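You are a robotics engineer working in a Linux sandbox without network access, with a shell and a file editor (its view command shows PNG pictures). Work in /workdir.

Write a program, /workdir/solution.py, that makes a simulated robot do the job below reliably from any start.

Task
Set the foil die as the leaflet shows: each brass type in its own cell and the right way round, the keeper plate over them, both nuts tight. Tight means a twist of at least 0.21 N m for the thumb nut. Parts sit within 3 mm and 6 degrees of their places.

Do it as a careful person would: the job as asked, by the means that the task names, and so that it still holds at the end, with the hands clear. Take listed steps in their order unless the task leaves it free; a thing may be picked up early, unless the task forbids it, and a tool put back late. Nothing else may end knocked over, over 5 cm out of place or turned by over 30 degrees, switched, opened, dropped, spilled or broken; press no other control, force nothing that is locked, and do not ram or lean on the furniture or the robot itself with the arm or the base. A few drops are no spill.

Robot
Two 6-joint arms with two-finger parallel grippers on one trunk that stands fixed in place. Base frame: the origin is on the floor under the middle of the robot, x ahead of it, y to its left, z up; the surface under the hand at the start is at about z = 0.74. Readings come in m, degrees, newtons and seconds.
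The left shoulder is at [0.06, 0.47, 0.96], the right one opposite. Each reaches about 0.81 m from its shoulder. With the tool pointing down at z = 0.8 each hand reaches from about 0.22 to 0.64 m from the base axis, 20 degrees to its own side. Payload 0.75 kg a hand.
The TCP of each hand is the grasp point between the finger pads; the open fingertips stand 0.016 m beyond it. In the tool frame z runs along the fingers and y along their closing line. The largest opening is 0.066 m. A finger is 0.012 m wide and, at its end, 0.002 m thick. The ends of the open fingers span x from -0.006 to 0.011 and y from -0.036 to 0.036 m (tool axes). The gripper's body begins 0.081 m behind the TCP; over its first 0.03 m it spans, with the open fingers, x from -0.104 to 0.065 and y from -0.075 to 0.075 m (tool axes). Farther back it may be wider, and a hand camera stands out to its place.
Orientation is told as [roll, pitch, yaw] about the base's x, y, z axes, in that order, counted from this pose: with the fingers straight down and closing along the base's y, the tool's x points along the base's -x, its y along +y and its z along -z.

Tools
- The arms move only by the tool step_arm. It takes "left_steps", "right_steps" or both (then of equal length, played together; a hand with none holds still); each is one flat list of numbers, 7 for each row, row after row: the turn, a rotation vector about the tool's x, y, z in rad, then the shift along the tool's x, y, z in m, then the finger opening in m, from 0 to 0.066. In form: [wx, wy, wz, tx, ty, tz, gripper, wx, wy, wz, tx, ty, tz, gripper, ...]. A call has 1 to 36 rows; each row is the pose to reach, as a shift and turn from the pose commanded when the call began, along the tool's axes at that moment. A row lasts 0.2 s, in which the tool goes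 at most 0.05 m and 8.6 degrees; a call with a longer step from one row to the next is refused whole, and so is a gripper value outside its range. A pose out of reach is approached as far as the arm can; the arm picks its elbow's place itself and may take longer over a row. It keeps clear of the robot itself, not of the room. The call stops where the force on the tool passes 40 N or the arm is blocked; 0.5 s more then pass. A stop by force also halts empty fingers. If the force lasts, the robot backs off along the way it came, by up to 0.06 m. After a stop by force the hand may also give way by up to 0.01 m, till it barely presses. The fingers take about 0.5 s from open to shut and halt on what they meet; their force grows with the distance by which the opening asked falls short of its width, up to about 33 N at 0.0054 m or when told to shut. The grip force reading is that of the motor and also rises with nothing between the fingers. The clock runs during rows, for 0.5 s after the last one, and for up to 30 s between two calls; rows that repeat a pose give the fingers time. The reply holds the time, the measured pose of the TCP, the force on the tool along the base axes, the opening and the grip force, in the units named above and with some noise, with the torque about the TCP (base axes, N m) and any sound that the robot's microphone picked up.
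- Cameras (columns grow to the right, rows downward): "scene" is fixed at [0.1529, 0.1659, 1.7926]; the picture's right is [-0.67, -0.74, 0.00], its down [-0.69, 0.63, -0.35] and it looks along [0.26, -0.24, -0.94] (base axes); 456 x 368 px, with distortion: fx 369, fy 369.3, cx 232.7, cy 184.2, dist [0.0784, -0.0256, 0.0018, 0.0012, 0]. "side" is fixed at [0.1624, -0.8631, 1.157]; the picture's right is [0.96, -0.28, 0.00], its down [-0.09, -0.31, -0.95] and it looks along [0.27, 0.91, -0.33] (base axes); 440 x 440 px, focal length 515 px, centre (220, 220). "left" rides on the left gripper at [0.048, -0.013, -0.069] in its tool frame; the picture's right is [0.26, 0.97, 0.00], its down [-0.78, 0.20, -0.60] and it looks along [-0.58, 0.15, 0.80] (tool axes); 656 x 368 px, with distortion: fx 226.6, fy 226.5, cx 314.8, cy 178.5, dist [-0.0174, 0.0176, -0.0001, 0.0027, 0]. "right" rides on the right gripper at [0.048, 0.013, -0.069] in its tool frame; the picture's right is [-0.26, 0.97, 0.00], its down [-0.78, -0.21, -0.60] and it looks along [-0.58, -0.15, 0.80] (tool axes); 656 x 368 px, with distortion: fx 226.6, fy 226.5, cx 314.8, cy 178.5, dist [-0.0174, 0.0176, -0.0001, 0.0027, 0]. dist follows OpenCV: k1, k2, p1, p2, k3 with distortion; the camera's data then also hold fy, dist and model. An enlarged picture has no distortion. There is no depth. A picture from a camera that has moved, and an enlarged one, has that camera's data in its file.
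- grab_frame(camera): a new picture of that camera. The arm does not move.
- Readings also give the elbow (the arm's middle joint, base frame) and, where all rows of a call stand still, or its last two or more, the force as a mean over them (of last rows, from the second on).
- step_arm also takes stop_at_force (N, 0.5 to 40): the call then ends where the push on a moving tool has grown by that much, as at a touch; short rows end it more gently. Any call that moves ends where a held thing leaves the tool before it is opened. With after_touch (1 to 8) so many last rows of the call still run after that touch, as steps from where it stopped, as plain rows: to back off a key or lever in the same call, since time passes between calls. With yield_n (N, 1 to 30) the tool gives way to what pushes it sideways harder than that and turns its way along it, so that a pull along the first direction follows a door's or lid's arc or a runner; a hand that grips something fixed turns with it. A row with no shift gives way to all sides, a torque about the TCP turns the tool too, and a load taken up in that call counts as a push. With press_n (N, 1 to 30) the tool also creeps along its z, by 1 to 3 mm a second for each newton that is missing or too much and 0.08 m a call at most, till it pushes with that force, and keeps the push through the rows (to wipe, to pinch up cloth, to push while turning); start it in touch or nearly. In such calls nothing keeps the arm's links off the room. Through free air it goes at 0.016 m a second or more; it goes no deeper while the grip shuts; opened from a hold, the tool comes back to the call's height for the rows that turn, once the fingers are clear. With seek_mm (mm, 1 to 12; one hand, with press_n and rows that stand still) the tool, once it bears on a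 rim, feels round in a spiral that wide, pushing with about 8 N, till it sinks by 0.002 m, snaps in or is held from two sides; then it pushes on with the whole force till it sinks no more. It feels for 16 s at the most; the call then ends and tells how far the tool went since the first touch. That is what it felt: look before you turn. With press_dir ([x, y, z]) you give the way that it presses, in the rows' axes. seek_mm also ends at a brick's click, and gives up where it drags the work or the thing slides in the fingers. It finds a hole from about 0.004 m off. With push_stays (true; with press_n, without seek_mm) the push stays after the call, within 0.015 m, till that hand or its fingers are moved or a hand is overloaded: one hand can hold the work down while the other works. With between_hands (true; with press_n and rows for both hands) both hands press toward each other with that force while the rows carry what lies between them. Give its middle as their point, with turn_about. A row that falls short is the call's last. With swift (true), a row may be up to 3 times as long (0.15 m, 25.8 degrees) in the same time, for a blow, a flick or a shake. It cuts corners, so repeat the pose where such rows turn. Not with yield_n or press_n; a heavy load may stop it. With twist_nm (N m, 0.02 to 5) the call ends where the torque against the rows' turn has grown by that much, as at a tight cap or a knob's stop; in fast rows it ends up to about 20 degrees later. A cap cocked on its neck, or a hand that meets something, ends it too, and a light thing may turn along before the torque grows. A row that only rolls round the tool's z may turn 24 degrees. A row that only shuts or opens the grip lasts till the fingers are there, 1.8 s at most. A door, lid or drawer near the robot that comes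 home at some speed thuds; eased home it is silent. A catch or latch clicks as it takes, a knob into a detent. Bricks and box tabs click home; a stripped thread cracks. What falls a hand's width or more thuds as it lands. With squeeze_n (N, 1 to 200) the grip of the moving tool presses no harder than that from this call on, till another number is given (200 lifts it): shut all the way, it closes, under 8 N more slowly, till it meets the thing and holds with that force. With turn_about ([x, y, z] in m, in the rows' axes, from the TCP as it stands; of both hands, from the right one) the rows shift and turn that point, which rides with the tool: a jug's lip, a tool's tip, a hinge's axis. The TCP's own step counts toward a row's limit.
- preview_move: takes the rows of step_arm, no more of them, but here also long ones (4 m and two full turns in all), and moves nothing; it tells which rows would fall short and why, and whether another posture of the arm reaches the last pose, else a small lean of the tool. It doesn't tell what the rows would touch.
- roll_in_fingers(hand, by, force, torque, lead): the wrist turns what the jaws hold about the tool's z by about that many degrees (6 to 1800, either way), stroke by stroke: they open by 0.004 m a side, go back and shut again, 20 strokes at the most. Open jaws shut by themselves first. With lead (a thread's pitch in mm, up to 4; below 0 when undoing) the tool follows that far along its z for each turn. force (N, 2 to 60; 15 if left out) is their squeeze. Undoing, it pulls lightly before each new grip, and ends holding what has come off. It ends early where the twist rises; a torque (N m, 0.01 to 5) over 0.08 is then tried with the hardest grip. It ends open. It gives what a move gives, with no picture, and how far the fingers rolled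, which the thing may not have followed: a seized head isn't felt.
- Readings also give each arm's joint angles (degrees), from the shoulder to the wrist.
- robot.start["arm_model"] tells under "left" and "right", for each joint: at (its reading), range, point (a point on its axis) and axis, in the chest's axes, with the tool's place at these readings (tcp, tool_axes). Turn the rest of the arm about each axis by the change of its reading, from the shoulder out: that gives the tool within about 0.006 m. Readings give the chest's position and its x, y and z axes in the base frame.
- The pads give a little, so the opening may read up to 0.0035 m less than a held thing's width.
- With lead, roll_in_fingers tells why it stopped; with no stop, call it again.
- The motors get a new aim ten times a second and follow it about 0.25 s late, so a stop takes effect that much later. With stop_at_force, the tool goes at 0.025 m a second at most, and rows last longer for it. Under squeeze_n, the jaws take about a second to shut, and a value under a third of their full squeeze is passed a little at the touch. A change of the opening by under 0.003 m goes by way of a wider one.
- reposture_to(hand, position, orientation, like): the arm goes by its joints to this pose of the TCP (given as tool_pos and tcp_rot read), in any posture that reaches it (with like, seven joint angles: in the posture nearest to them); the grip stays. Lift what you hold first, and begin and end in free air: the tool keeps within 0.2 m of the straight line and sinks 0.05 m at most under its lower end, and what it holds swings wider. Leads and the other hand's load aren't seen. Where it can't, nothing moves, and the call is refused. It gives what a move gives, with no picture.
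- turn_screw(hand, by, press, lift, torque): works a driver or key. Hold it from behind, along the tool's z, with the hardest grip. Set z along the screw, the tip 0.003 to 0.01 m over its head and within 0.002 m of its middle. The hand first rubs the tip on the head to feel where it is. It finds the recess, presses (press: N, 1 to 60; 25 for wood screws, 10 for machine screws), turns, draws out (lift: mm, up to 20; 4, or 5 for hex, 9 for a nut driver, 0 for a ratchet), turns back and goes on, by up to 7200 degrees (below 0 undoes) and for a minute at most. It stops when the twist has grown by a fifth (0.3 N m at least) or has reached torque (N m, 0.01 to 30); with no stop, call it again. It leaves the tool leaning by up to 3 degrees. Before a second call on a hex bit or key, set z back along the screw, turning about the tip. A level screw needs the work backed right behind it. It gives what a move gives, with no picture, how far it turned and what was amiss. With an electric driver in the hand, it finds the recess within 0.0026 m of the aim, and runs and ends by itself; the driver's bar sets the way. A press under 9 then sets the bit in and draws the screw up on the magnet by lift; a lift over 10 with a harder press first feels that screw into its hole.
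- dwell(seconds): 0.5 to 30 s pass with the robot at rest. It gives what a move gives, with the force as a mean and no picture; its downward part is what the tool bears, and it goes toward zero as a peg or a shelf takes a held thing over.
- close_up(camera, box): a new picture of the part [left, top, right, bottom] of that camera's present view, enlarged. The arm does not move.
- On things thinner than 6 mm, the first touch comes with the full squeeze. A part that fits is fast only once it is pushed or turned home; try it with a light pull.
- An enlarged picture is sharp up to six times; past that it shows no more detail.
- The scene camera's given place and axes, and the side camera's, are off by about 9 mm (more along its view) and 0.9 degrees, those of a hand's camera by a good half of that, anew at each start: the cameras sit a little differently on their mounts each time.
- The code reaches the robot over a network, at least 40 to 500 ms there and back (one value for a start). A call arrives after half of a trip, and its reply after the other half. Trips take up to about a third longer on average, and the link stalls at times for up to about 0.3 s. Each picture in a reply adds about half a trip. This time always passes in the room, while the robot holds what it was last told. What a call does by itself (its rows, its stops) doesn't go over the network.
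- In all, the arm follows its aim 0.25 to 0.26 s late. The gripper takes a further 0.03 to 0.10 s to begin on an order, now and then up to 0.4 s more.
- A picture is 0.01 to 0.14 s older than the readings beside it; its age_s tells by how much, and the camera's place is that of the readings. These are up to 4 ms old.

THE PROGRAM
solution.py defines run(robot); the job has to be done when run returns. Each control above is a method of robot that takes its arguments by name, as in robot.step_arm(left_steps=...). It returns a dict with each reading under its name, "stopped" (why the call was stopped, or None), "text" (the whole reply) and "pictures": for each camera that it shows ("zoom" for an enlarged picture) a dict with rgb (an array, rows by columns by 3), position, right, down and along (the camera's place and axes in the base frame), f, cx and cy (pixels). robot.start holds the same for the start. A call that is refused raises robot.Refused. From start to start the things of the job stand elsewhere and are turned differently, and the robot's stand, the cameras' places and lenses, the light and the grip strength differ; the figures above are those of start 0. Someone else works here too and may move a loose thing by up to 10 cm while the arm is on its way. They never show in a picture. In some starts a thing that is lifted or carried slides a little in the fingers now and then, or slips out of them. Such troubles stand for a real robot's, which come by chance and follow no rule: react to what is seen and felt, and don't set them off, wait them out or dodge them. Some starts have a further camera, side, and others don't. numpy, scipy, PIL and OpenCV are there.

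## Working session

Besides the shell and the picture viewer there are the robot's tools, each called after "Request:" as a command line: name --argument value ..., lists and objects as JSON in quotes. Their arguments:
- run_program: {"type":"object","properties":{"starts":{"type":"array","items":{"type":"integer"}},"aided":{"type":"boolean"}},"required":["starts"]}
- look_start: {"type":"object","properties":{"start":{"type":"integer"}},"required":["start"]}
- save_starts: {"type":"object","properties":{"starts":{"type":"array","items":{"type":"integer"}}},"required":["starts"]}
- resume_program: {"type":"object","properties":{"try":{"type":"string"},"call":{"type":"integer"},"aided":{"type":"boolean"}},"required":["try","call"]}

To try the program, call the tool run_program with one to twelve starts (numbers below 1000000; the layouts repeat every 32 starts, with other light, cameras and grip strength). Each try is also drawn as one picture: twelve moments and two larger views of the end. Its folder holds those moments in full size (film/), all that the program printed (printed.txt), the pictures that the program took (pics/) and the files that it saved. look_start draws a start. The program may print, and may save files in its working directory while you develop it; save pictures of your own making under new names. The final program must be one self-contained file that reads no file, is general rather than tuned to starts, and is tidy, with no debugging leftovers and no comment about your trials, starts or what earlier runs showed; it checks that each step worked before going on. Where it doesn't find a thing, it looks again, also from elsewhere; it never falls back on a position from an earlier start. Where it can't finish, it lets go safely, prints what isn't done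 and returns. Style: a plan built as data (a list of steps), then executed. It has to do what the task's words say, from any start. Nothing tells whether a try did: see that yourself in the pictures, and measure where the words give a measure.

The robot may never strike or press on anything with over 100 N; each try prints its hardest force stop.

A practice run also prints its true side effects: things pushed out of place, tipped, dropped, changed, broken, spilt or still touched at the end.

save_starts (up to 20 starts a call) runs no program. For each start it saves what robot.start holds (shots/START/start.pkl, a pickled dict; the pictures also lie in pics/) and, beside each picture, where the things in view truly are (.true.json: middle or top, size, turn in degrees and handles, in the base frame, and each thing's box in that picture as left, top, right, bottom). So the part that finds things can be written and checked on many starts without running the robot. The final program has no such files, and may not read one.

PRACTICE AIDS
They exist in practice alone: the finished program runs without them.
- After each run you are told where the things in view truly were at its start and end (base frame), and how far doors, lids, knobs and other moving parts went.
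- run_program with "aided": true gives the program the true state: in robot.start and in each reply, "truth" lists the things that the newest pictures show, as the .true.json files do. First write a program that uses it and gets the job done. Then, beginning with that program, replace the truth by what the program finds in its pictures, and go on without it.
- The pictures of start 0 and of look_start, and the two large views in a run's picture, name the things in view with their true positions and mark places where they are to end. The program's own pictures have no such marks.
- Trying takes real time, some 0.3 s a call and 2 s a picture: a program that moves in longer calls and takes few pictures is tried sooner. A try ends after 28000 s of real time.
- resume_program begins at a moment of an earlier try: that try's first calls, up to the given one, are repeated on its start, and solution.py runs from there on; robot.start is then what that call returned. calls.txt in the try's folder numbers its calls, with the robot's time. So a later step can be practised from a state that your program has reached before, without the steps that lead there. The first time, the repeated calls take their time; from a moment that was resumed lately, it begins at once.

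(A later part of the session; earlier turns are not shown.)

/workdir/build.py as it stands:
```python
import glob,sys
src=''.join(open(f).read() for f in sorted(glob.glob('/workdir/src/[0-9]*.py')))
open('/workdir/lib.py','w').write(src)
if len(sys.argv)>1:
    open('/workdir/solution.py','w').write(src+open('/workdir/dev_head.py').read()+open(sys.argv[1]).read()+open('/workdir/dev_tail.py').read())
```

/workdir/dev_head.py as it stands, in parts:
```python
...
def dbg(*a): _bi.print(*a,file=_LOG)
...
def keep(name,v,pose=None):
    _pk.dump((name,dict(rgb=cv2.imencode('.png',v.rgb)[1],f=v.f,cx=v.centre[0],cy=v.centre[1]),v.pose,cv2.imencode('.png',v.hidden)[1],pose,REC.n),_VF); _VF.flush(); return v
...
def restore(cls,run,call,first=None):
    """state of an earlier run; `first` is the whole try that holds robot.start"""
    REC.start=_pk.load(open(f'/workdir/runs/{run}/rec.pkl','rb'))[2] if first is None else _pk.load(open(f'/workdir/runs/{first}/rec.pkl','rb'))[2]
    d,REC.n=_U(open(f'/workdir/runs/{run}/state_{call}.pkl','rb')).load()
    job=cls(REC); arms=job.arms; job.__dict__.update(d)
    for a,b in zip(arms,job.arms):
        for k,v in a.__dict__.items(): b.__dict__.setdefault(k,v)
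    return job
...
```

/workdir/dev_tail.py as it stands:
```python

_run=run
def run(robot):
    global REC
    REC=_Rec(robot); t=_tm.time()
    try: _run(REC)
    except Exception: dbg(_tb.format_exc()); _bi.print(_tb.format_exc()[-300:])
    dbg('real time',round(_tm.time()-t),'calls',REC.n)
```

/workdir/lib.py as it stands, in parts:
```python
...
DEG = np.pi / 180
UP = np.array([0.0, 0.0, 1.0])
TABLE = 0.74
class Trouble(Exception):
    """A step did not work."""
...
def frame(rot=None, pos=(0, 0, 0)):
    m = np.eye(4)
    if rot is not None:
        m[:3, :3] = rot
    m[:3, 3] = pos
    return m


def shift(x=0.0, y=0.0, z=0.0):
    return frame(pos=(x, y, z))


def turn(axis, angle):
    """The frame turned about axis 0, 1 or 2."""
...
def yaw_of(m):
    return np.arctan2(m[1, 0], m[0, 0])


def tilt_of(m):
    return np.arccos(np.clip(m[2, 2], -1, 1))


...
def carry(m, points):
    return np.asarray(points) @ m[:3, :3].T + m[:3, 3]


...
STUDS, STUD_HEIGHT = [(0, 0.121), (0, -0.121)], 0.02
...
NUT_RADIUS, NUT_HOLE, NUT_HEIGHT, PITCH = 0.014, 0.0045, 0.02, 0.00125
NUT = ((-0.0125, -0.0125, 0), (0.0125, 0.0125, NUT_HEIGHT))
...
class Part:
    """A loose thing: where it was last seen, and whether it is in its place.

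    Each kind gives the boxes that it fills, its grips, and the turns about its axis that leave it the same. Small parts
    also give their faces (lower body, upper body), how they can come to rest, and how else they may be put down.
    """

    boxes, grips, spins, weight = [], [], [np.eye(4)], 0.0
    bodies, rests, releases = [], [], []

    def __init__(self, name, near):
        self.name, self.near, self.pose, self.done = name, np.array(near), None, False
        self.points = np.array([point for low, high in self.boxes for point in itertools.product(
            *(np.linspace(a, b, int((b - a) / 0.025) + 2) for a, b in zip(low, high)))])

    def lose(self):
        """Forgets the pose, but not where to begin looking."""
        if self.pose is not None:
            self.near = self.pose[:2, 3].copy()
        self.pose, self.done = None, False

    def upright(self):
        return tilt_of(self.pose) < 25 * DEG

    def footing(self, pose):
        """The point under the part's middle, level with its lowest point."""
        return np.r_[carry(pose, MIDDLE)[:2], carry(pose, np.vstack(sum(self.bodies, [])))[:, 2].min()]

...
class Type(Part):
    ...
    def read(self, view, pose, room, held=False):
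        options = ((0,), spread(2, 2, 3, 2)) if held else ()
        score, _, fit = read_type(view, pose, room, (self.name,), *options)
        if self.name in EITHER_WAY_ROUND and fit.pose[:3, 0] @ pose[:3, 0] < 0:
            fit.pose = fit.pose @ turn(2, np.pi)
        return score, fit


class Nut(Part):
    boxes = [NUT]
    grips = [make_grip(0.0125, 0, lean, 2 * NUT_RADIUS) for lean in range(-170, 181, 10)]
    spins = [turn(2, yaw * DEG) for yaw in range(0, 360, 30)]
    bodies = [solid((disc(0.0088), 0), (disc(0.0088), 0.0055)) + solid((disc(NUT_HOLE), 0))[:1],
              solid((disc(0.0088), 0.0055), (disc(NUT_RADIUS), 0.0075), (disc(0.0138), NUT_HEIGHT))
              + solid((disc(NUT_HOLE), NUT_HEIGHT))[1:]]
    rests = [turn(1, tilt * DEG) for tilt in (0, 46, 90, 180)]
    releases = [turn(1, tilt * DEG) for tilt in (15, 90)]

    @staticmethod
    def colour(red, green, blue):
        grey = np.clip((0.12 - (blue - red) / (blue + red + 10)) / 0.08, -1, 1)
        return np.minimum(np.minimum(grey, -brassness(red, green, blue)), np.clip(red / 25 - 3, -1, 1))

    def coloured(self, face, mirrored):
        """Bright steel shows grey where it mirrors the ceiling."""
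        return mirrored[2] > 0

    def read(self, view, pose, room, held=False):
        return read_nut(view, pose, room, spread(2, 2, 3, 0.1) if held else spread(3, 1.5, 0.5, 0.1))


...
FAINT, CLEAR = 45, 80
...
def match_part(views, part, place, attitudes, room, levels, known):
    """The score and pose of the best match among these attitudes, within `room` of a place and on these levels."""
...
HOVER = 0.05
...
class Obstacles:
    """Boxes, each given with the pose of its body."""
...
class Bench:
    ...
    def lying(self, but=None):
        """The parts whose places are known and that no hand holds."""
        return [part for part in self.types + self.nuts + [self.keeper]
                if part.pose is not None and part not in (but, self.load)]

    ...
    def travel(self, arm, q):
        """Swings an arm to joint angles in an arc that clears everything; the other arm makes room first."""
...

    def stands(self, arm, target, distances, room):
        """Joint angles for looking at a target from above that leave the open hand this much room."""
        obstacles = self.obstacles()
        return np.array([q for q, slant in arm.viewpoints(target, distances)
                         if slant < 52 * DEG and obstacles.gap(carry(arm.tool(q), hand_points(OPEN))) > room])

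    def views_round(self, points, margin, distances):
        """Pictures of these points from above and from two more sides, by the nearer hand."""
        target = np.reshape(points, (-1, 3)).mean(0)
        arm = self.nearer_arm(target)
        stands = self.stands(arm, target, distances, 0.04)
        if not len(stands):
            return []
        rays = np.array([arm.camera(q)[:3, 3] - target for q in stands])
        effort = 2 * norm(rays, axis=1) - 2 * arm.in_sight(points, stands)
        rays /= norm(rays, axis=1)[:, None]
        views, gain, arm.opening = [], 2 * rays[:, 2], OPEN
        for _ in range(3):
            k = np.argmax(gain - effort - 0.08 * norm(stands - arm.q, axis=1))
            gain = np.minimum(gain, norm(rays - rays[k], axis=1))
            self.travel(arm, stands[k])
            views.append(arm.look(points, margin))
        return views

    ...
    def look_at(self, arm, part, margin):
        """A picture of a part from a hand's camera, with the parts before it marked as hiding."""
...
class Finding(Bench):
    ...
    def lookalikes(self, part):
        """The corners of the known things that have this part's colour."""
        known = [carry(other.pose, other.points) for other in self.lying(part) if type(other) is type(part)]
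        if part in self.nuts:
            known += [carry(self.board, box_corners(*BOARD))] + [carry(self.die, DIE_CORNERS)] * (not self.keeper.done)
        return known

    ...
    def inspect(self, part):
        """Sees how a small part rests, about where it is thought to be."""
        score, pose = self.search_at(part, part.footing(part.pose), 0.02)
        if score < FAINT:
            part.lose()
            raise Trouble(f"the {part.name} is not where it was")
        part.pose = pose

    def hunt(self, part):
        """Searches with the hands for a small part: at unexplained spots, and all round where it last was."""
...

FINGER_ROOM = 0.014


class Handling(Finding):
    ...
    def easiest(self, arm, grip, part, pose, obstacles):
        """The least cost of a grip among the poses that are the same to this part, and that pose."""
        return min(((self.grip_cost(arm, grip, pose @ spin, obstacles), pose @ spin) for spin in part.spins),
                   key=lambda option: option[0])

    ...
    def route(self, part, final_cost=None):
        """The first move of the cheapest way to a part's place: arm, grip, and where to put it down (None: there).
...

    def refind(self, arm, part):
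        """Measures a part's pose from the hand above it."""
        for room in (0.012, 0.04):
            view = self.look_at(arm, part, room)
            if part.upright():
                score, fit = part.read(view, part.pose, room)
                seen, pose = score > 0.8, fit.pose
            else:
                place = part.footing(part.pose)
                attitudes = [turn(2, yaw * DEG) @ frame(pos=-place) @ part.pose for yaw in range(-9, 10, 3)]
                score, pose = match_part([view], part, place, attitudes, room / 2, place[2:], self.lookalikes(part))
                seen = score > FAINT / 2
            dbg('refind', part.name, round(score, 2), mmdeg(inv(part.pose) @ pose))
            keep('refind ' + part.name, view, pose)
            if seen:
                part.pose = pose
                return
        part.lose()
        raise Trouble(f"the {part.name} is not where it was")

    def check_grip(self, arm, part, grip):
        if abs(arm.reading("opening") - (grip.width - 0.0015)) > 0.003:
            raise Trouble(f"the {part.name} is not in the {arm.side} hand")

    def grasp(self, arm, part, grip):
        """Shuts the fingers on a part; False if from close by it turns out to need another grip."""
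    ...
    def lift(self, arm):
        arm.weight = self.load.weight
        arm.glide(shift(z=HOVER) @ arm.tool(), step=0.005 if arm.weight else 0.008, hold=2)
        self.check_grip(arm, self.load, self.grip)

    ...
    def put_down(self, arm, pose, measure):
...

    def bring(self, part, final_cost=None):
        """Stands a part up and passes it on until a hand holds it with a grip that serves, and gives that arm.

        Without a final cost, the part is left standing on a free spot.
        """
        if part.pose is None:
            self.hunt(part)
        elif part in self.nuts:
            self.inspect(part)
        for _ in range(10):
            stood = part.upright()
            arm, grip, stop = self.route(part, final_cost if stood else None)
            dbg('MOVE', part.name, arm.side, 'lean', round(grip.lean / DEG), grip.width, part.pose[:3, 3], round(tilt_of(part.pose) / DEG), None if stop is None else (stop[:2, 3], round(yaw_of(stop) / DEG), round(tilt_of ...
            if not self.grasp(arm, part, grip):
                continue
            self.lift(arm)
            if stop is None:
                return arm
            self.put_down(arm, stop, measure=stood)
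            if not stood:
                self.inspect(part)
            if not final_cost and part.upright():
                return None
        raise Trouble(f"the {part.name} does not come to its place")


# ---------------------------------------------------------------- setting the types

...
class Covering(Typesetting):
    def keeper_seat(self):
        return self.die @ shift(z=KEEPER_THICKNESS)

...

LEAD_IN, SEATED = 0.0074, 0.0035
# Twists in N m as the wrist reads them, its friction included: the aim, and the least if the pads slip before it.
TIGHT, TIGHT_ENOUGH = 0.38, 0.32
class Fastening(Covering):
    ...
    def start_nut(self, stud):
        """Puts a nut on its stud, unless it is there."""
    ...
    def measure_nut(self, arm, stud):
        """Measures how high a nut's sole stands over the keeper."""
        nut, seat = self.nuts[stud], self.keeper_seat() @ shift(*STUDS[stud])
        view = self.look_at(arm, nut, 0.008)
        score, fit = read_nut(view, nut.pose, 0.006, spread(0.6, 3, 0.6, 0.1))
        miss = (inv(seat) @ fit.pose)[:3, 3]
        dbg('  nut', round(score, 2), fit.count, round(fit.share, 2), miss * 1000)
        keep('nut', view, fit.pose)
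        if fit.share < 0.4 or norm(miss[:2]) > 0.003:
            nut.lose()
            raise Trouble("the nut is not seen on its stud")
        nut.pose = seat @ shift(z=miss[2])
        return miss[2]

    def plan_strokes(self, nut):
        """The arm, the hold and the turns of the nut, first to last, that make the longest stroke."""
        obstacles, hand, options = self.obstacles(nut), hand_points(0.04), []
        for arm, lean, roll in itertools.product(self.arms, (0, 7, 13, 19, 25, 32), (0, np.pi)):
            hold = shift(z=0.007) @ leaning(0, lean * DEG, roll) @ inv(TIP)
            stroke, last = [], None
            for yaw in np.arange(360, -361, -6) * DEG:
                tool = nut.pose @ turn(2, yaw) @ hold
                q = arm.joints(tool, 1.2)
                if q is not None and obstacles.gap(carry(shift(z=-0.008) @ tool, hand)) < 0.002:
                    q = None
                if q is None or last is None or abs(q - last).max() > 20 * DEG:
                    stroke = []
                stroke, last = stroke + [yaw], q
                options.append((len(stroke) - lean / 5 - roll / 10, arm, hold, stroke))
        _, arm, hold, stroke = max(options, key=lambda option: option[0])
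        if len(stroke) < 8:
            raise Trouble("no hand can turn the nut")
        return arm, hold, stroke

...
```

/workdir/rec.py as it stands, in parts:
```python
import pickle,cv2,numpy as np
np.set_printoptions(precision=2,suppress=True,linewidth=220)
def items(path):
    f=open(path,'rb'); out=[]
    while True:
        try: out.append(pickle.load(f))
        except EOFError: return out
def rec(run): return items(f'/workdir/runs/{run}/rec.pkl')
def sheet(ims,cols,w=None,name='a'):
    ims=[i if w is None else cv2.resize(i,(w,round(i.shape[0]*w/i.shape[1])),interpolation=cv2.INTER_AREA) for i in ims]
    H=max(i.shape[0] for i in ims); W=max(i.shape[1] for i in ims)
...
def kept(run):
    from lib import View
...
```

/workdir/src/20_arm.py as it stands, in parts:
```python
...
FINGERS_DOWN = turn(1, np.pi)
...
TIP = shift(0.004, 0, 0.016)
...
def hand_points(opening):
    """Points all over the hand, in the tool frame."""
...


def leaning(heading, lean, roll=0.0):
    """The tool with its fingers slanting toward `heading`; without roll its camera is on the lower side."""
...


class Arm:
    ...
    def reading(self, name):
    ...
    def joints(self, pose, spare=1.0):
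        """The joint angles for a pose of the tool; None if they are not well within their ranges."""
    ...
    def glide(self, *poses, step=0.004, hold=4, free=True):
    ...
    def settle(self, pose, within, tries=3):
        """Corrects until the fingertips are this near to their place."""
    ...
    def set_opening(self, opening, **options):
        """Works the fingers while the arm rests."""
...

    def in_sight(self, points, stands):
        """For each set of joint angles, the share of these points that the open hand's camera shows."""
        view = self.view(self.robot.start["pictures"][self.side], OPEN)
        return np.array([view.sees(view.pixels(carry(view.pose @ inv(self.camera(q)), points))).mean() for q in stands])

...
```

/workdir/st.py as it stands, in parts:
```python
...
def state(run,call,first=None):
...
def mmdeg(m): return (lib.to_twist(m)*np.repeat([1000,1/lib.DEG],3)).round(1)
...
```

```bash
cd /workdir && cat > ed.py <<'EOF'
def sub(f,a,b):
    s=open('/workdir/src/'+f).read(); assert s.count(a)==1,(f,a,s.count(a)); open('/workdir/src/'+f,'w').write(s.replace(a,b))
def between(f,a,b,new):
    s=open('/workdir/src/'+f).read(); assert s.count(a)==1,(f,a,s.count(a)); i=s.index(a); j=s.index(b,i) if b else len(s)
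    open('/workdir/src/'+f,'w').write(s[:i]+new+s[j:])
EOF
python3 - <<'EOF'
from ed import *
between('85_nuts.py','    def plan_strokes(self, nut):',None,'''    def plan_stroke(self, stud):
        """The arm and its holds on a nut, first to last, that make the longest stroke.

        An arm that cannot stand over the stud slants, always so that its wrist keeps its distance from the shoulder.
        """
        seat = self.keeper_seat() @ shift(*STUDS[stud])
        obstacles, hand, options = self.obstacles(self.nuts[stud]), hand_points(0.04), []
        for arm, slant in itertools.product(self.arms, range(0, 28, 3)):
            stroke, last = [], None
            for yaw in np.arange(357, -360, -6) * DEG:
                lean = np.arctan(np.tan(slant * DEG) / np.cos(yaw))
                hold = (shift(z=0.0135) @ leaning(arm.heading(seat[:3, 3]) - yaw_of(seat) + yaw, lean)
                        @ shift(z=0.0065) @ inv(TIP))
                q = arm.joints(seat @ hold, 1.3)
                if abs(lean) > 30 * DEG or obstacles.gap(carry(seat @ hold, hand)) < 0.002:
                    q = None
                if q is None or last is None or abs(q - last).max() > 20 * DEG:
                    stroke = []
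                stroke, last = stroke + [hold], q
                options.append((len(stroke) - slant / 5, arm, stroke))
        _, arm, stroke = max(options, key=lambda option: option[0])
        if len(stroke) < 7:
            raise Trouble("no hand can turn the nut")
        return arm, [shift(z=-PITCH * k / 60) @ hold for k, hold in enumerate(stroke)]

    def turn_nut(self, arm, poses):
        """Carries the gripped nut through these poses, one at a time once it resists.

        Gives how many poses were reached, and the hardest twist felt.
        """
        done, twist, hardest = 0, 0, 0
        while done < len(poses) and abs(arm.reading("opening") - 2 * NUT_RADIUS) < 0.005:
            step = poses[done:done + (1 if twist > 0.12 else 3)]
            arm.glide(*step, step=0.015, hold=2, free=False)
            twist = -np.dot(arm.reading("torque"), arm.tool()[:3, 2])
            done, hardest = done + len(step), max(hardest, twist)
            dbg('    twist', done, round(twist, 2), mmdeg(inv(step[-1]) @ arm.tool()), arm.reading("opening"), arm.reading("grip_force"), arm.reading("contact_force"))
            if hardest >= TIGHT or hardest >= max(TIGHT_ENOUGH, twist + 0.1):
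                break
        return done, hardest

    def tighten(self, stud):
        """Runs a nut down stroke by stroke, and turns it until the wrist feels it tight."""
        self.start_nut(stud)
        nut, above = self.nuts[stud], shift(z=0.035)
        arm, stroke = self.plan_stroke(stud)
        dbg('STROKES', arm.side, len(stroke), [round(tilt_of(hold @ FINGERS_DOWN) / DEG) for hold in stroke[::3]])
        arm.opening = 0.039
        self.travel(arm, arm.joints(above @ nut.pose @ stroke[0], 0))
        self.measure_nut(arm, stud)
        for _ in range(10 * 60 // (len(stroke) - 1)):
            poses = [nut.pose @ hold for hold in stroke]
            arm.glide(poses[0])
            arm.settle(poses[0], 0.002, 2)
            arm.set_opening(0)
            done, twist = self.turn_nut(arm, poses[1:])
            arm.set_opening(0.039)
            arm.glide(above @ poses[done], step=0.008, hold=0)
            arm.glide(*(above @ pose for pose in poses[done::-1]), step=0.015)
            height = self.measure_nut(arm, stud)
            dbg('stroke', twist, height)
            if twist >= TIGHT_ENOUGH and height < SEATED:
                return
        raise Trouble("the nut is not tight")


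''')
sub('85_nuts.py','LEAD_IN, SEATED = 0.0074, 0.0035','LEAD_IN, SEATED = 0.0074, 0.0055')
sub('85_nuts.py','''        if fit.share < 0.4 or norm(miss[:2]) > 0.003:''','''        if score < nut.sure or norm(miss[:2]) > 0.005:''')
sub('48_parts.py','''    boxes, grips, spins, weight = [], [], [np.eye(4)], 0.0
''','''    boxes, grips, spins, weight, sure = [], [], [np.eye(4)], 0.0, 0.8
''')
sub('48_parts.py','''    boxes = [NUT]
''','''    boxes, sure = [NUT], 0.7
''')
sub('48_parts.py','''    def footing(self, pose):''','''    def stands(self):
        """Whether the part is upright on the mat."""
        return self.upright() and self.pose[2, 3] < TABLE + 0.005

    def footing(self, pose):''')
between('70_types.py','    def refind(self, arm, part):','    def check_grip','''    def refind(self, arm, part):
        """Measures a part's pose from the hand above it: by its top if that shows well, else by its shape."""
        for room in (0.012, 0.04) * part.upright():
            view = self.look_at(arm, part, room)
            score, fit = part.read(view, part.pose, room)
            dbg('refind', part.name, round(score, 2), mmdeg(inv(part.pose) @ fit.pose))
            keep('refind ' + part.name, view, fit.pose)
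            if score > part.sure:
                part.pose = fit.pose
                return
        for room in (0.006, 0.02) * bool(part.bodies):
            view, place = self.look_at(arm, part, 2 * room), part.footing(part.pose)
            attitudes = [turn(2, yaw * DEG) @ frame(pos=-place) @ part.pose for yaw in range(-9, 10, 3)]
            score, pose = match_part([view], part, place, attitudes, room, place[2:], self.lookalikes(part))
            dbg('reshape', part.name, round(score, 2), mmdeg(inv(part.pose) @ pose))
            keep('reshape ' + part.name, view, pose)
            if score > (CLEAR if part.stands() else FAINT / 2):
                part.pose = pose
                return
        part.lose()
        raise Trouble(f"the {part.name} is not where it was")

''')
between('70_types.py','    def bring(self, part, final_cost=None):','# ---------------------------------------------------------------- setting','''    def best_grip_cost(self, part, pose):
        obstacles = self.obstacles(part)
        return min(self.easiest(arm, grip, part, pose, obstacles)[0] for arm in self.arms for grip in part.grips)

    def nudge(self, part):
        """Pushes a part out into the open with the shut fingertips."""
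        obstacles, itself = self.obstacles(part), Obstacles([(part.pose, part.boxes)])
        foot, points, options = part.footing(part.pose), carry(part.pose, part.points), []
        for heading in np.arange(0, 360, 15) * DEG:
            way = turn(2, heading)[:3, 0]
            stages = np.outer(np.linspace(0, PUSH, 5), way)
            clear = [obstacles.gap(points + stage + 0.002 * UP) for stage in stages]
            goal = self.best_grip_cost(part, frame(pos=stages[-1]) @ part.pose)
            if min(clear) < min(clear[0], 0) - 0.001:
                continue
            for arm, lean, roll, back in itertools.product(self.arms, (0, 15, 30), range(0, 360, 30), (0.005, 0.009, 0.014)):
                tip = foot + 0.006 * UP + (((points - foot) @ way).min() - back) * way
                tool = frame(pos=tip) @ leaning(arm.heading(tip), lean * DEG, roll * DEG) @ inv(TIP)
                hand = carry(tool, hand_points(0))
                if all(arm.joints(frame(pos=to) @ tool) is not None for to in (HOVER * UP, stages[0], stages[-1])):
                    gap = min(itself.gap(hand), *(obstacles.gap(hand + stage) for stage in (0.015 * UP, *stages)))
                    options.append((min(goal, 3) - 1000 * min(gap, 0.003) + 10 * back + lean / 100, gap, arm, tool, (PUSH + back) * way))
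        _, gap, arm, tool, push = min(options, key=lambda option: option[0], default=(0, 0, None, None, None))
        dbg('NUDGE', part.name, gap, push)
        if gap < 0.0005:
            raise Trouble(f"the fingers find no room by the {part.name}")
        arm.opening = 0
        self.travel(arm, arm.joints(shift(z=HOVER) @ tool))
        arm.glide(shift(z=0.02) @ tool, tool)
        arm.glide(frame(pos=push) @ tool, step=0.003, free=False)
        arm.glide(frame(pos=0.9 * push) @ tool, frame(pos=0.9 * push + HOVER * UP) @ tool, step=0.006, hold=2)
        part.pose = frame(pos=0.85 * push) @ part.pose
        self.inspect(part)

    def make_room(self, part):
        """Frees a part that no grip reaches: takes away a loose neighbour, or else pushes the part itself."""
        def distance(other):
            return norm((other.pose - part.pose)[:2, 3])

        for other in sorted(self.lying(part), key=distance):
            if (other is not self.keeper and not other.done and distance(other) < 0.06
                    and np.isfinite(self.best_grip_cost(other, other.pose))):
                return self.bring(other)
        self.nudge(part)

    def bring(self, part, final_cost=None):
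        """Stands a part up and passes it on until a hand holds it with a grip that serves, and gives that arm.

        Without a final cost, the part is left standing on a free spot.
        """
        if part.pose is None:
            self.hunt(part)
        elif part in self.nuts:
            self.inspect(part)
        for _ in range(10):
            if np.isinf(self.best_grip_cost(part, part.pose)):
                self.make_room(part)
                continue
            stood = part.stands()
            arm, grip, stop = self.route(part, final_cost if stood else None)
            dbg('MOVE', part.name, arm.side, 'lean', round(grip.lean / DEG), grip.width, part.pose[:3, 3], round(tilt_of(part.pose) / DEG), None if stop is None else (stop[:2, 3], round(yaw_of(stop) / DEG), round(tilt_of(stop) / DEG)))
            if not self.grasp(arm, part, grip):
                continue
            self.lift(arm)
            if stop is None:
                return arm
            self.put_down(arm, stop, measure=stood)
            if not stood:
                self.inspect(part)
            if not final_cost and part.stands():
                return None
        raise Trouble(f"the {part.name} does not come to its place")


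''')
sub('70_types.py','FINGER_ROOM = 0.014\n','FINGER_ROOM, PUSH = 0.014, 0.035\n')
sub('60_bench.py','    def stands(self, arm, target, distances, room):','    def postures(self, arm, target, distances, room):')
s=open('src/60_bench.py').read().replace('self.stands(arm','self.postures(arm').replace('stands[','postures[').replace('stands =','postures =').replace('(stands','(postures').replace(', stands)',', postures)').replace('in stands','in postures')
open('src/60_bench.py','w').write(s)
s=open('src/20_arm.py').read().replace('points, stands','points, postures').replace('in stands','in postures'); open('src/20_arm.py','w').write(s)
EOF
grep -n "stands" src/*.py; python3 build.py whole.py
cat > t18.py <<'EOF'
from st import *
from lib import *
import time,glob,re
for run in ('033_start103','033_start102','033_start99'):
    call=int(re.findall(r"== call (\d+) \('tighten the left nut', 0",open(f'runs/{run}/log.txt').read())[0])
    j=state(run,call)
    for dx,dy in ((0,0),(0.025,-0.026)):
      j.die=shift(dx,dy)@j.die
      for p in j.lying(): p.pose=shift(dx,dy)@p.pose
      for stud in (0,1):
        t=time.time(); arm,st=j.plan_stroke(stud); seat=j.keeper_seat()@shift(*STUDS[stud])
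        Q=np.array([arm.joints(seat@h,0) for h in st])/DEG
        print(run,seat[:2,3],arm.side,len(st),[round(tilt_of(h@FINGERS_DOWN)/DEG) for h in st[::4]],Q.min(0).round(),Q.max(0).round(),round(time.time()-t,1))
EOF
python3 t18.py
```

```text
src/48_parts.py:51:    def stands(self):
src/60_bench.py:45:        """All that stands in a hand's way but this part; the keeper's rack counts with the keeper."""
src/60_bench.py:211:        """Places on the open mat where something small stands out, the clearest first."""
src/70_types.py:86:            if score > (CLEAR if part.stands() else FAINT / 2):
src/70_types.py:214:            stood = part.stands()
src/70_types.py:225:            if not final_cost and part.stands():
src/85_nuts.py:50:        """Measures how high a nut's sole stands over the keeper."""
033_start103 [0.49 0.03] left 22 [19, 12, 9, 9, 11, 16] [ 42.  63.  36. -22.  72. -72.] [53. 65. 38. 16. 75. 75.] 1.4
033_start103 [ 0.49 -0.21] right 57 [0, 0, 0, 0, 0, 0, 0, 0, 0, 0, 0, 0, 0, 0, 0] [  32.   38.   85.   -2.   53. -168.] [ 32.  39.  87.  -2.  54. 168.] 1.1
033_start103 [0.52 0.  ] right 19 [26, 18, 15, 16, 19] [ 40.  63.  36. -23.  60. -69.] [54. 66. 41. 23. 66. 67.] 1.1
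033_start103 [ 0.52 -0.24] right 57 [0, 0, 0, 0, 0, 0, 0, 0, 0, 0, 0, 0, 0, 0, 0] [  28.   40.   82.   -2.   54. -168.] [ 28.  41.  84.  -2.  55. 168.] 1.1
033_start102 [0.48 0.05] left 57 [0, 0, 0, 0, 0, 0, 0, 0, 0, 0, 0, 0, 0, 0, 0] [  44.   59.   42.   -3.   76. -169.] [ 45.  61.  46.  -2.  78. 166.] 1.1
033_start102 [ 0.48 -0.19] right 57 [0, 0, 0, 0, 0, 0, 0, 0, 0, 0, 0, 0, 0, 0, 0] [  36.   44.   73.   -2.   61. -169.] [ 37.  46.  76.  -2.  62. 167.] 1.1
033_start102 [0.51 0.03] left 23 [24, 13, 10, 9, 10, 14] [ 39.  63.  36. -27.  70. -78.] [52. 66. 40. 17. 75. 78.] 1.1
033_start102 [ 0.51 -0.21] right 57 [0, 0, 0, 0, 0, 0, 0, 0, 0, 0, 0, 0, 0, 0, 0] [  32.   45.   71.   -2.   62. -169.] [ 33.  47.  73.  -2.  64. 167.] 1.1
033_start99 [0.45 0.14] left 57 [0, 0, 0, 0, 0, 0, 0, 0, 0, 0, 0, 0, 0, 0, 0] [  40.   49.   64.    0.   64. -169.] [ 40.  50.  66.   1.  65. 167.] 1.1
033_start99 [ 0.46 -0.1 ] right 58 [0, 0, 0, 0, 0, 0, 0, 0, 0, 0, 0, 0, 0, 0, 0] [  41.   50.   62.   -4.   65. -171.] [ 42.  51.  65.  -3.  67. 171.] 1.1
033_start99 [0.48 0.11] left 57 [0, 0, 0, 0, 0, 0, 0, 0, 0, 0, 0, 0, 0, 0, 0] [  40.   58.   45.    1.   73. -169.] [ 41.  60.  49.   1.  74. 167.] 1.1
033_start99 [ 0.48 -0.13] right 58 [0, 0, 0, 0, 0, 0, 0, 0, 0, 0, 0, 0, 0, 0, 0] [  37.   50.   61.   -4.   65. -171.] [ 38.  52.  64.  -3.  67. 171.] 1.1
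```

```bash
cd /workdir && grep "== call" runs/033_start102/log.txt | tail -9 | head -4; cat > e17.py <<'EOF'
def run(robot):
    job=restore(Job,'033_start102',CALL)
    for stud in (1,0):
        nut=job.nuts[stud]; above=shift(z=.035)
        arm,stroke=job.plan_stroke(stud)
        arm.opening=.039
        job.travel(arm,arm.joints(above@nut.pose@stroke[28],0))
        job.measure_nut(arm,stud)
        mid=nut.pose@stroke[28]; 
        arm.glide(mid); arm.settle(mid,.002,2); arm.set_opening(0)
        def at(a):
            arm.glide(nut.pose@turn(2,a*DEG)@stroke[28],hold=5,free=False)
            r=arm.reply; tw=-np.dot(arm.reading("torque"),arm.tool()[:3,2])
            d=robot.dwell(seconds=1.0); tw2=-np.dot(d[arm.side+'_torque'],arm.tool()[:3,2])
            c=robot.close_up(camera=arm.side,box=[200,100,450,300])
            ns=[t for t in c.get('truth',[]) if 'nut' in str(t)]
            dbg(stud,a,round(tw,2),round(tw2,2),arm.reading('opening'),round(arm.q[5]/DEG,1),str(ns)[:400] if a==0 else [t.get('turn') for t in ns])
        for a in list(range(0,25,2))+list(range(22,-41,-2))*(stud==1): at(a)
        arm.set_opening(.039); arm.glide(shift(z=.04)@arm.tool())
EOF
C=$(grep "check the left nut's twist\", 0" runs/033_start102/log.txt | awk '{print $3}'); echo $C; sed -i "s/CALL)/$C)/" e17.py; python3 build.py e17.py
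```

```text
== call 594 ('tighten the left nut', 0) t 1529.6 real 1237
== call 687 ('tighten the right nut', 0) t 1806.6 real 1520
== call 825 ("check the left nut's twist", 0) t 2162.7 real 1898
== call 825 ("check the left nut's twist", 1) t 2162.7 real 1899
825
```

Request:
resume_program --try "033_start102" --call 825 --aided true

```text
start 102: the program ran to its end; ended at 2421 s after 188 calls; force stops 0; side effects: none; picture: runs/034_start102/film.png
truly, at the start (base frame, m): letter b type middle [0.49, -0.258, 0.754], turned 140.0 degrees; letter r type middle [0.562, 0.12, 0.754], turned -100.0 degrees; letter i type middle [0.608, 0.241, 0.754], turned -110.0 degrees; letter m type middle [0.381, -0.354, 0.754], turned 121.0 degrees; letter c type middle [0.462, 0.162, 0.754], turned -52.0 degrees; letter a type middle [0.465, -0.366, 0.754], turned -78.0 degrees; letter s type middle [0.409, 0.194, 0.754], turned -42.0 degrees; letter k type middle [0.302, -0.174, 0.754], turned 13.0 degrees; diamond type middle [0.36, 0.242, 0.754], turned -35.0 degrees; letter n type middle [0.613, -0.229, 0.754], turned -72.0 degrees; letter o type middle [0.472, 0.236, 0.754], turned -93.0 degrees; figure eight type middle [0.419, -0.289, 0.754], turned -94.0 degrees; diamond type middle [0.57, 0.184, 0.754], turned -99.0 degrees; keeper plate middle [0.648, -0.06, 0.761], turned -93.0 degrees; thumb nut middle [0.691, 0.194, 0.75], turned -160.0 degrees; thumb nut middle [0.583, -0.372, 0.75], turned -54.0 degrees
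truly, at the end (base frame, m): letter b type middle [0.506, -0.12, 0.764], turned -90.0 degrees; letter r type middle [0.506, -0.101, 0.764], turned -90.0 degrees; letter i type middle [0.506, -0.08, 0.764], turned -90.0 degrees; letter m type middle [0.506, -0.061, 0.764], turned -90.0 degrees; letter c type middle [0.506, -0.04, 0.764], turned -91.0 degrees; letter a type middle [0.506, -0.021, 0.764], turned -90.0 degrees; letter s type middle [0.506, 0.0, 0.764], turned -91.0 degrees; letter k type middle [0.506, 0.02, 0.764], turned -90.0 degrees; diamond type middle [0.444, -0.09, 0.764], turned -90.0 degrees; letter n type middle [0.444, -0.07, 0.764], turned -90.0 degrees; letter o type middle [0.444, -0.05, 0.764], turned 90.0 degrees; figure eight type middle [0.444, -0.03, 0.764], turned -90.0 degrees; diamond type middle [0.444, -0.01, 0.764], turned -90.0 degrees; keeper plate middle [0.476, -0.049, 0.765], turned -90.0 degrees; thumb nut middle [0.475, 0.071, 0.772], turned 115.0 degrees; thumb nut middle [0.475, -0.171, 0.772], turned -64.0 degrees
```

```bash
cd /workdir && cut -c1-600 runs/034_start102/log.txt; python3 - <<'EOF'
from rec import *
R=rec('034_start102')
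for n,a,r in R:
    if n=='dwell': print(r['text'][:1500]); break
for n,a,r in R:
    if n=='close_up' and 'truth' in r: print(str(r['truth'])[:1200]); break
EOF
```

```text
  nut 0.85 38 0.53 [-0.88 -0.27  2.71]
1 0 0.04 0.03 0.0267 -0.9 [{'name': 'thumb nut', 'centre': [0.475, 0.071, 0.772], 'size': [0.028, 0.028, 0.02], 'yaw': 90.0, 'tilt': 0, 'foot_top_z': [0.762, 0.782]}, {'name': 'thumb nut', 'centre': [0.475, -0.171, 0.772], 'size': [0.028, 0.028, 0.02], 'yaw': -64.0, 'tilt': 0, 'foot_top_z': [0.762, 0.782]}]
1 2 -0.06 -0.01 0.0265 -2.5 [None, None]
1 4 -0.1 -0.06 0.0265 -4.1 [None, None]
1 6 -0.21 -0.13 0.0265 -5.8 [None, None]
1 8 -0.19 -0.12 0.0265 -8.0 [None, None]
1 10 -0.29 -0.22 0.0265 -9.6 [None, None]
1 12 -0.32 -0.2 0.0265 -11.6 [None, None]
1 14 -0.27 -0.13 0.0265 -14.0 [None, None]
1 16 -0.28 -0.21 0.0265 -15.8 [None, None]
1 18 -0.2 -0.14 0.0265 -18.0 [None, None]
1 20 -0.15 -0.1 0.0265 -19.5 [None, None]
1 22 -0.18 -0.1 0.0265 -21.5 [None, None]
1 24 -0.07 -0.05 0.0265 -24.0 [None, None]
1 22 0.08 0.0 0.0265 -23.0 [None, None]
1 20 0.14 0.11 0.0265 -20.9 [None, None]
1 18 0.14 0.14 0.0265 -19.2 [None, None]
1 16 0.14 0.08 0.0265 -17.3 [None, None]
1 14 0.2 0.13 0.0265 -15.4 [None, None]
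1 12 0.26 0.18 0.0265 -13.6 [None, None]
1 10 0.25 0.15 0.0265 -11.5 [None, None]
1 8 0.25 0.16 0.0265 -9.5 [None, None]
1 6 0.26 0.19 0.0265 -7.5 [None, None]
1 4 0.31 0.23 0.0265 -5.8 [None, None]
1 2 0.27 0.21 0.0267 -3.9 [None, None]
1 0 0.19 0.16 0.0267 -1.6 [{'name': 'thumb nut', 'centre': [0.475, 0.071, 0.772], 'size': [0.028, 0.028, 0.02], 'yaw': 90.0, 'tilt': 0, 'foot_top_z': [0.762, 0.782]}, {'name': 'thumb nut', 'centre': [0.475, -0.171, 0.772], 'size': [0.028, 0.028, 0.02], 'yaw': -61.0, 'tilt': 0, 'foot_top_z': [0.762, 0.782]}]
1 -2 0.18 0.15 0.0269 0.4 [None, None]
1 -4 0.17 0.16 0.0269 2.8 [None, None]
1 -6 0.22 0.18 0.0269 4.5 [None, None]
1 -8 0.13 0.08 0.0269 6.5 [None, None]
1 -10 0.1 0.12 0.0269 8.9 [None, None]
1 -12 0.2 0.14 0.0269 10.8 [None, None]
1 -14 0.01 0.01 0.0269 12.8 [None, None]
1 -16 0.07 -0.0 0.0267 14.9 [None, None]
1 -18 -0.02 -0.01 0.0267 17.2 [None, None]
1 -20 0.15 0.07 0.0265 18.7 [None, None]
1 -22 0.05 0.06 0.0265 20.6 [None, None]
1 -24 0.22 0.19 0.0265 22.2 [None, None]
1 -26 0.24 0.19 0.0265 23.8 [None, None]
1 -28 0.33 0.25 0.0265 25.9 [None, None]
1 -30 0.28 0.28 0.0265 27.8 [None, None]
1 -32 0.17 0.16 0.0267 30.2 [None, None]
1 -34 0.28 0.2 0.0269 32.3 [None, None]
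1 -36 0.23 0.22 0.0269 34.0 [None, None]
1 -38 0.2 0.19 0.0269 36.1 [None, None]
1 -40 0.2 0.15 0.0269 38.3 [None, None]
  nut 0.89 50 0.69 [-0.57  0.83  2.15]
0 0 0.01 -0.02 0.0265 -1.4 [{'name': 'thumb nut', 'centre': [0.475, 0.071, 0.772], 'size': [0.028, 0.028, 0.02], 'yaw': 90.0, 'tilt': 0, 'foot_top_z': [0.762, 0.782]}, {'name': 'thumb nut', 'centre': [0.475, -0.171, 0.772], 'size': [0.028, 0.028, 0.02], 'yaw': -64.0, 'tilt': 0, 'foot_top_z': [0.762, 0.782]}]
0 2 -0.24 -0.13 0.0265 -0.2 [None, None]
0 4 -0.18 -0.07 0.0265 2.1 [None, None]
0 6 -0.15 -0.05 0.0265 4.2 [None, None]
0 8 -0.15 -0.11 0.0265 6.3 [None, None]
0 10 -0.11 -0.1 0.0265 8.2 [None, None]
0 12 -0.15 -0.07 0.0265 10.1 [None, None]
0 14 -0.08 -0.07 0.0265 12.5 [None, None]
0 16 -0.09 -0.1 0.0265 14.2 [None, None]
0 18 -0.04 -0.04 0.0265 16.4 [None, None]
0 20 -0.03 -0.11 0.0265 18.3 [None, None]
0 22 -0.05 -0.06 0.0265 20.4 [None, None]
0 24 -0.06 -0.13 0.0265 22.2 [None, None]
real time 264 calls 1013
time: 2181.6
left_tool_pos: [0.2921, 0.5938, 0.9506]
left_tcp_rot: [1.0, -8.8, -5.4]
left_contact_force: [0.8, -0.1, 0.1]
left_mean force: [-0.08, -0.01, 0.23]
left_torque: [0.01, 0.02, -0.02]
left_opening: 0.0389
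left_grip_force: 0.1
left_joint angles: [-31.5, -18.9, 0.0, 131.5, 5.1, 59.9, -39.1]
left_elbow: [0.025, 0.4491, 1.263]
right_tool_pos: [0.4783, -0.1696, 0.7859]
right_tcp_rot: [-1.7, 1.4, 38.0]
right_contact_force: [5.4, 4.9, -6.9]
right_mean force: [6.08, 4.44, -6.1]
right_torque: [-0.07, 0.28, 0.03]
right_opening: 0.0267
right_grip_force: 22.1
right_joint angles: [36.3, 45.5, 0.0, 72.8, -1.9, 63.1, -0.9]
right_elbow: [0.266, -0.318, 1.1281]
chest position: [0.0001, -0.0001, 0.9597]
chest axes: [[1.0, 0.0, -0.0002], [0.0, 1.0, 0.0], [0.0002, 0.0, 1.0]]
[{'name': 'letter b type', 'centre': [0.506, -0.12, 0.764], 'size': [0.016, 0.03, 0.027], 'yaw': -90.0, 'tilt': 0, 'foot_top_z': [0.75, 0.777]}, {'name': 'letter r type', 'centre': [0.506, -0.101, 0.764], 'size': [0.016, 0.03, 0.027], 'yaw': -90.0, 'tilt': 0, 'foot_top_z': [0.75, 0.777]}, {'name': 'letter i type', 'centre': [0.506, -0.08, 0.764], 'size': [0.016, 0.03, 0.027], 'yaw': -90.0, 'tilt': 0, 'foot_top_z': [0.75, 0.777]}, {'name': 'letter m type', 'centre': [0.506, -0.061, 0.764], 'size': [0.016, 0.03, 0.027], 'yaw': -90.0, 'tilt': 0, 'foot_top_z': [0.75, 0.777]}, {'name': 'letter c type', 'centre': [0.506, -0.04, 0.764], 'size': [0.016, 0.03, 0.027], 'yaw': -91.0, 'tilt': 0, 'foot_top_z': [0.75, 0.777]}, {'name': 'letter a type', 'centre': [0.506, -0.021, 0.764], 'size': [0.016, 0.03, 0.027], 'yaw': -90.0, 'tilt': 0, 'foot_top_z': [0.75, 0.777]}, {'name': 'letter s type', 'centre': [0.506, 0.0, 0.764], 'size': [0.016, 0.03, 0.027], 'yaw': -91.0, 'tilt': 0, 'foot_top_z': [0.75, 0.777]}, {'name': 'letter k type', 'centre': [0.506, 0.02, 0.764], 'size': [0.016, 0.03, 0.027], 'yaw': -90.0, 'tilt': 0, 'foot_top_z': [0.75, 0.777]}, {'name': 'diamond type', 'centre': [0.444, -0.0
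```

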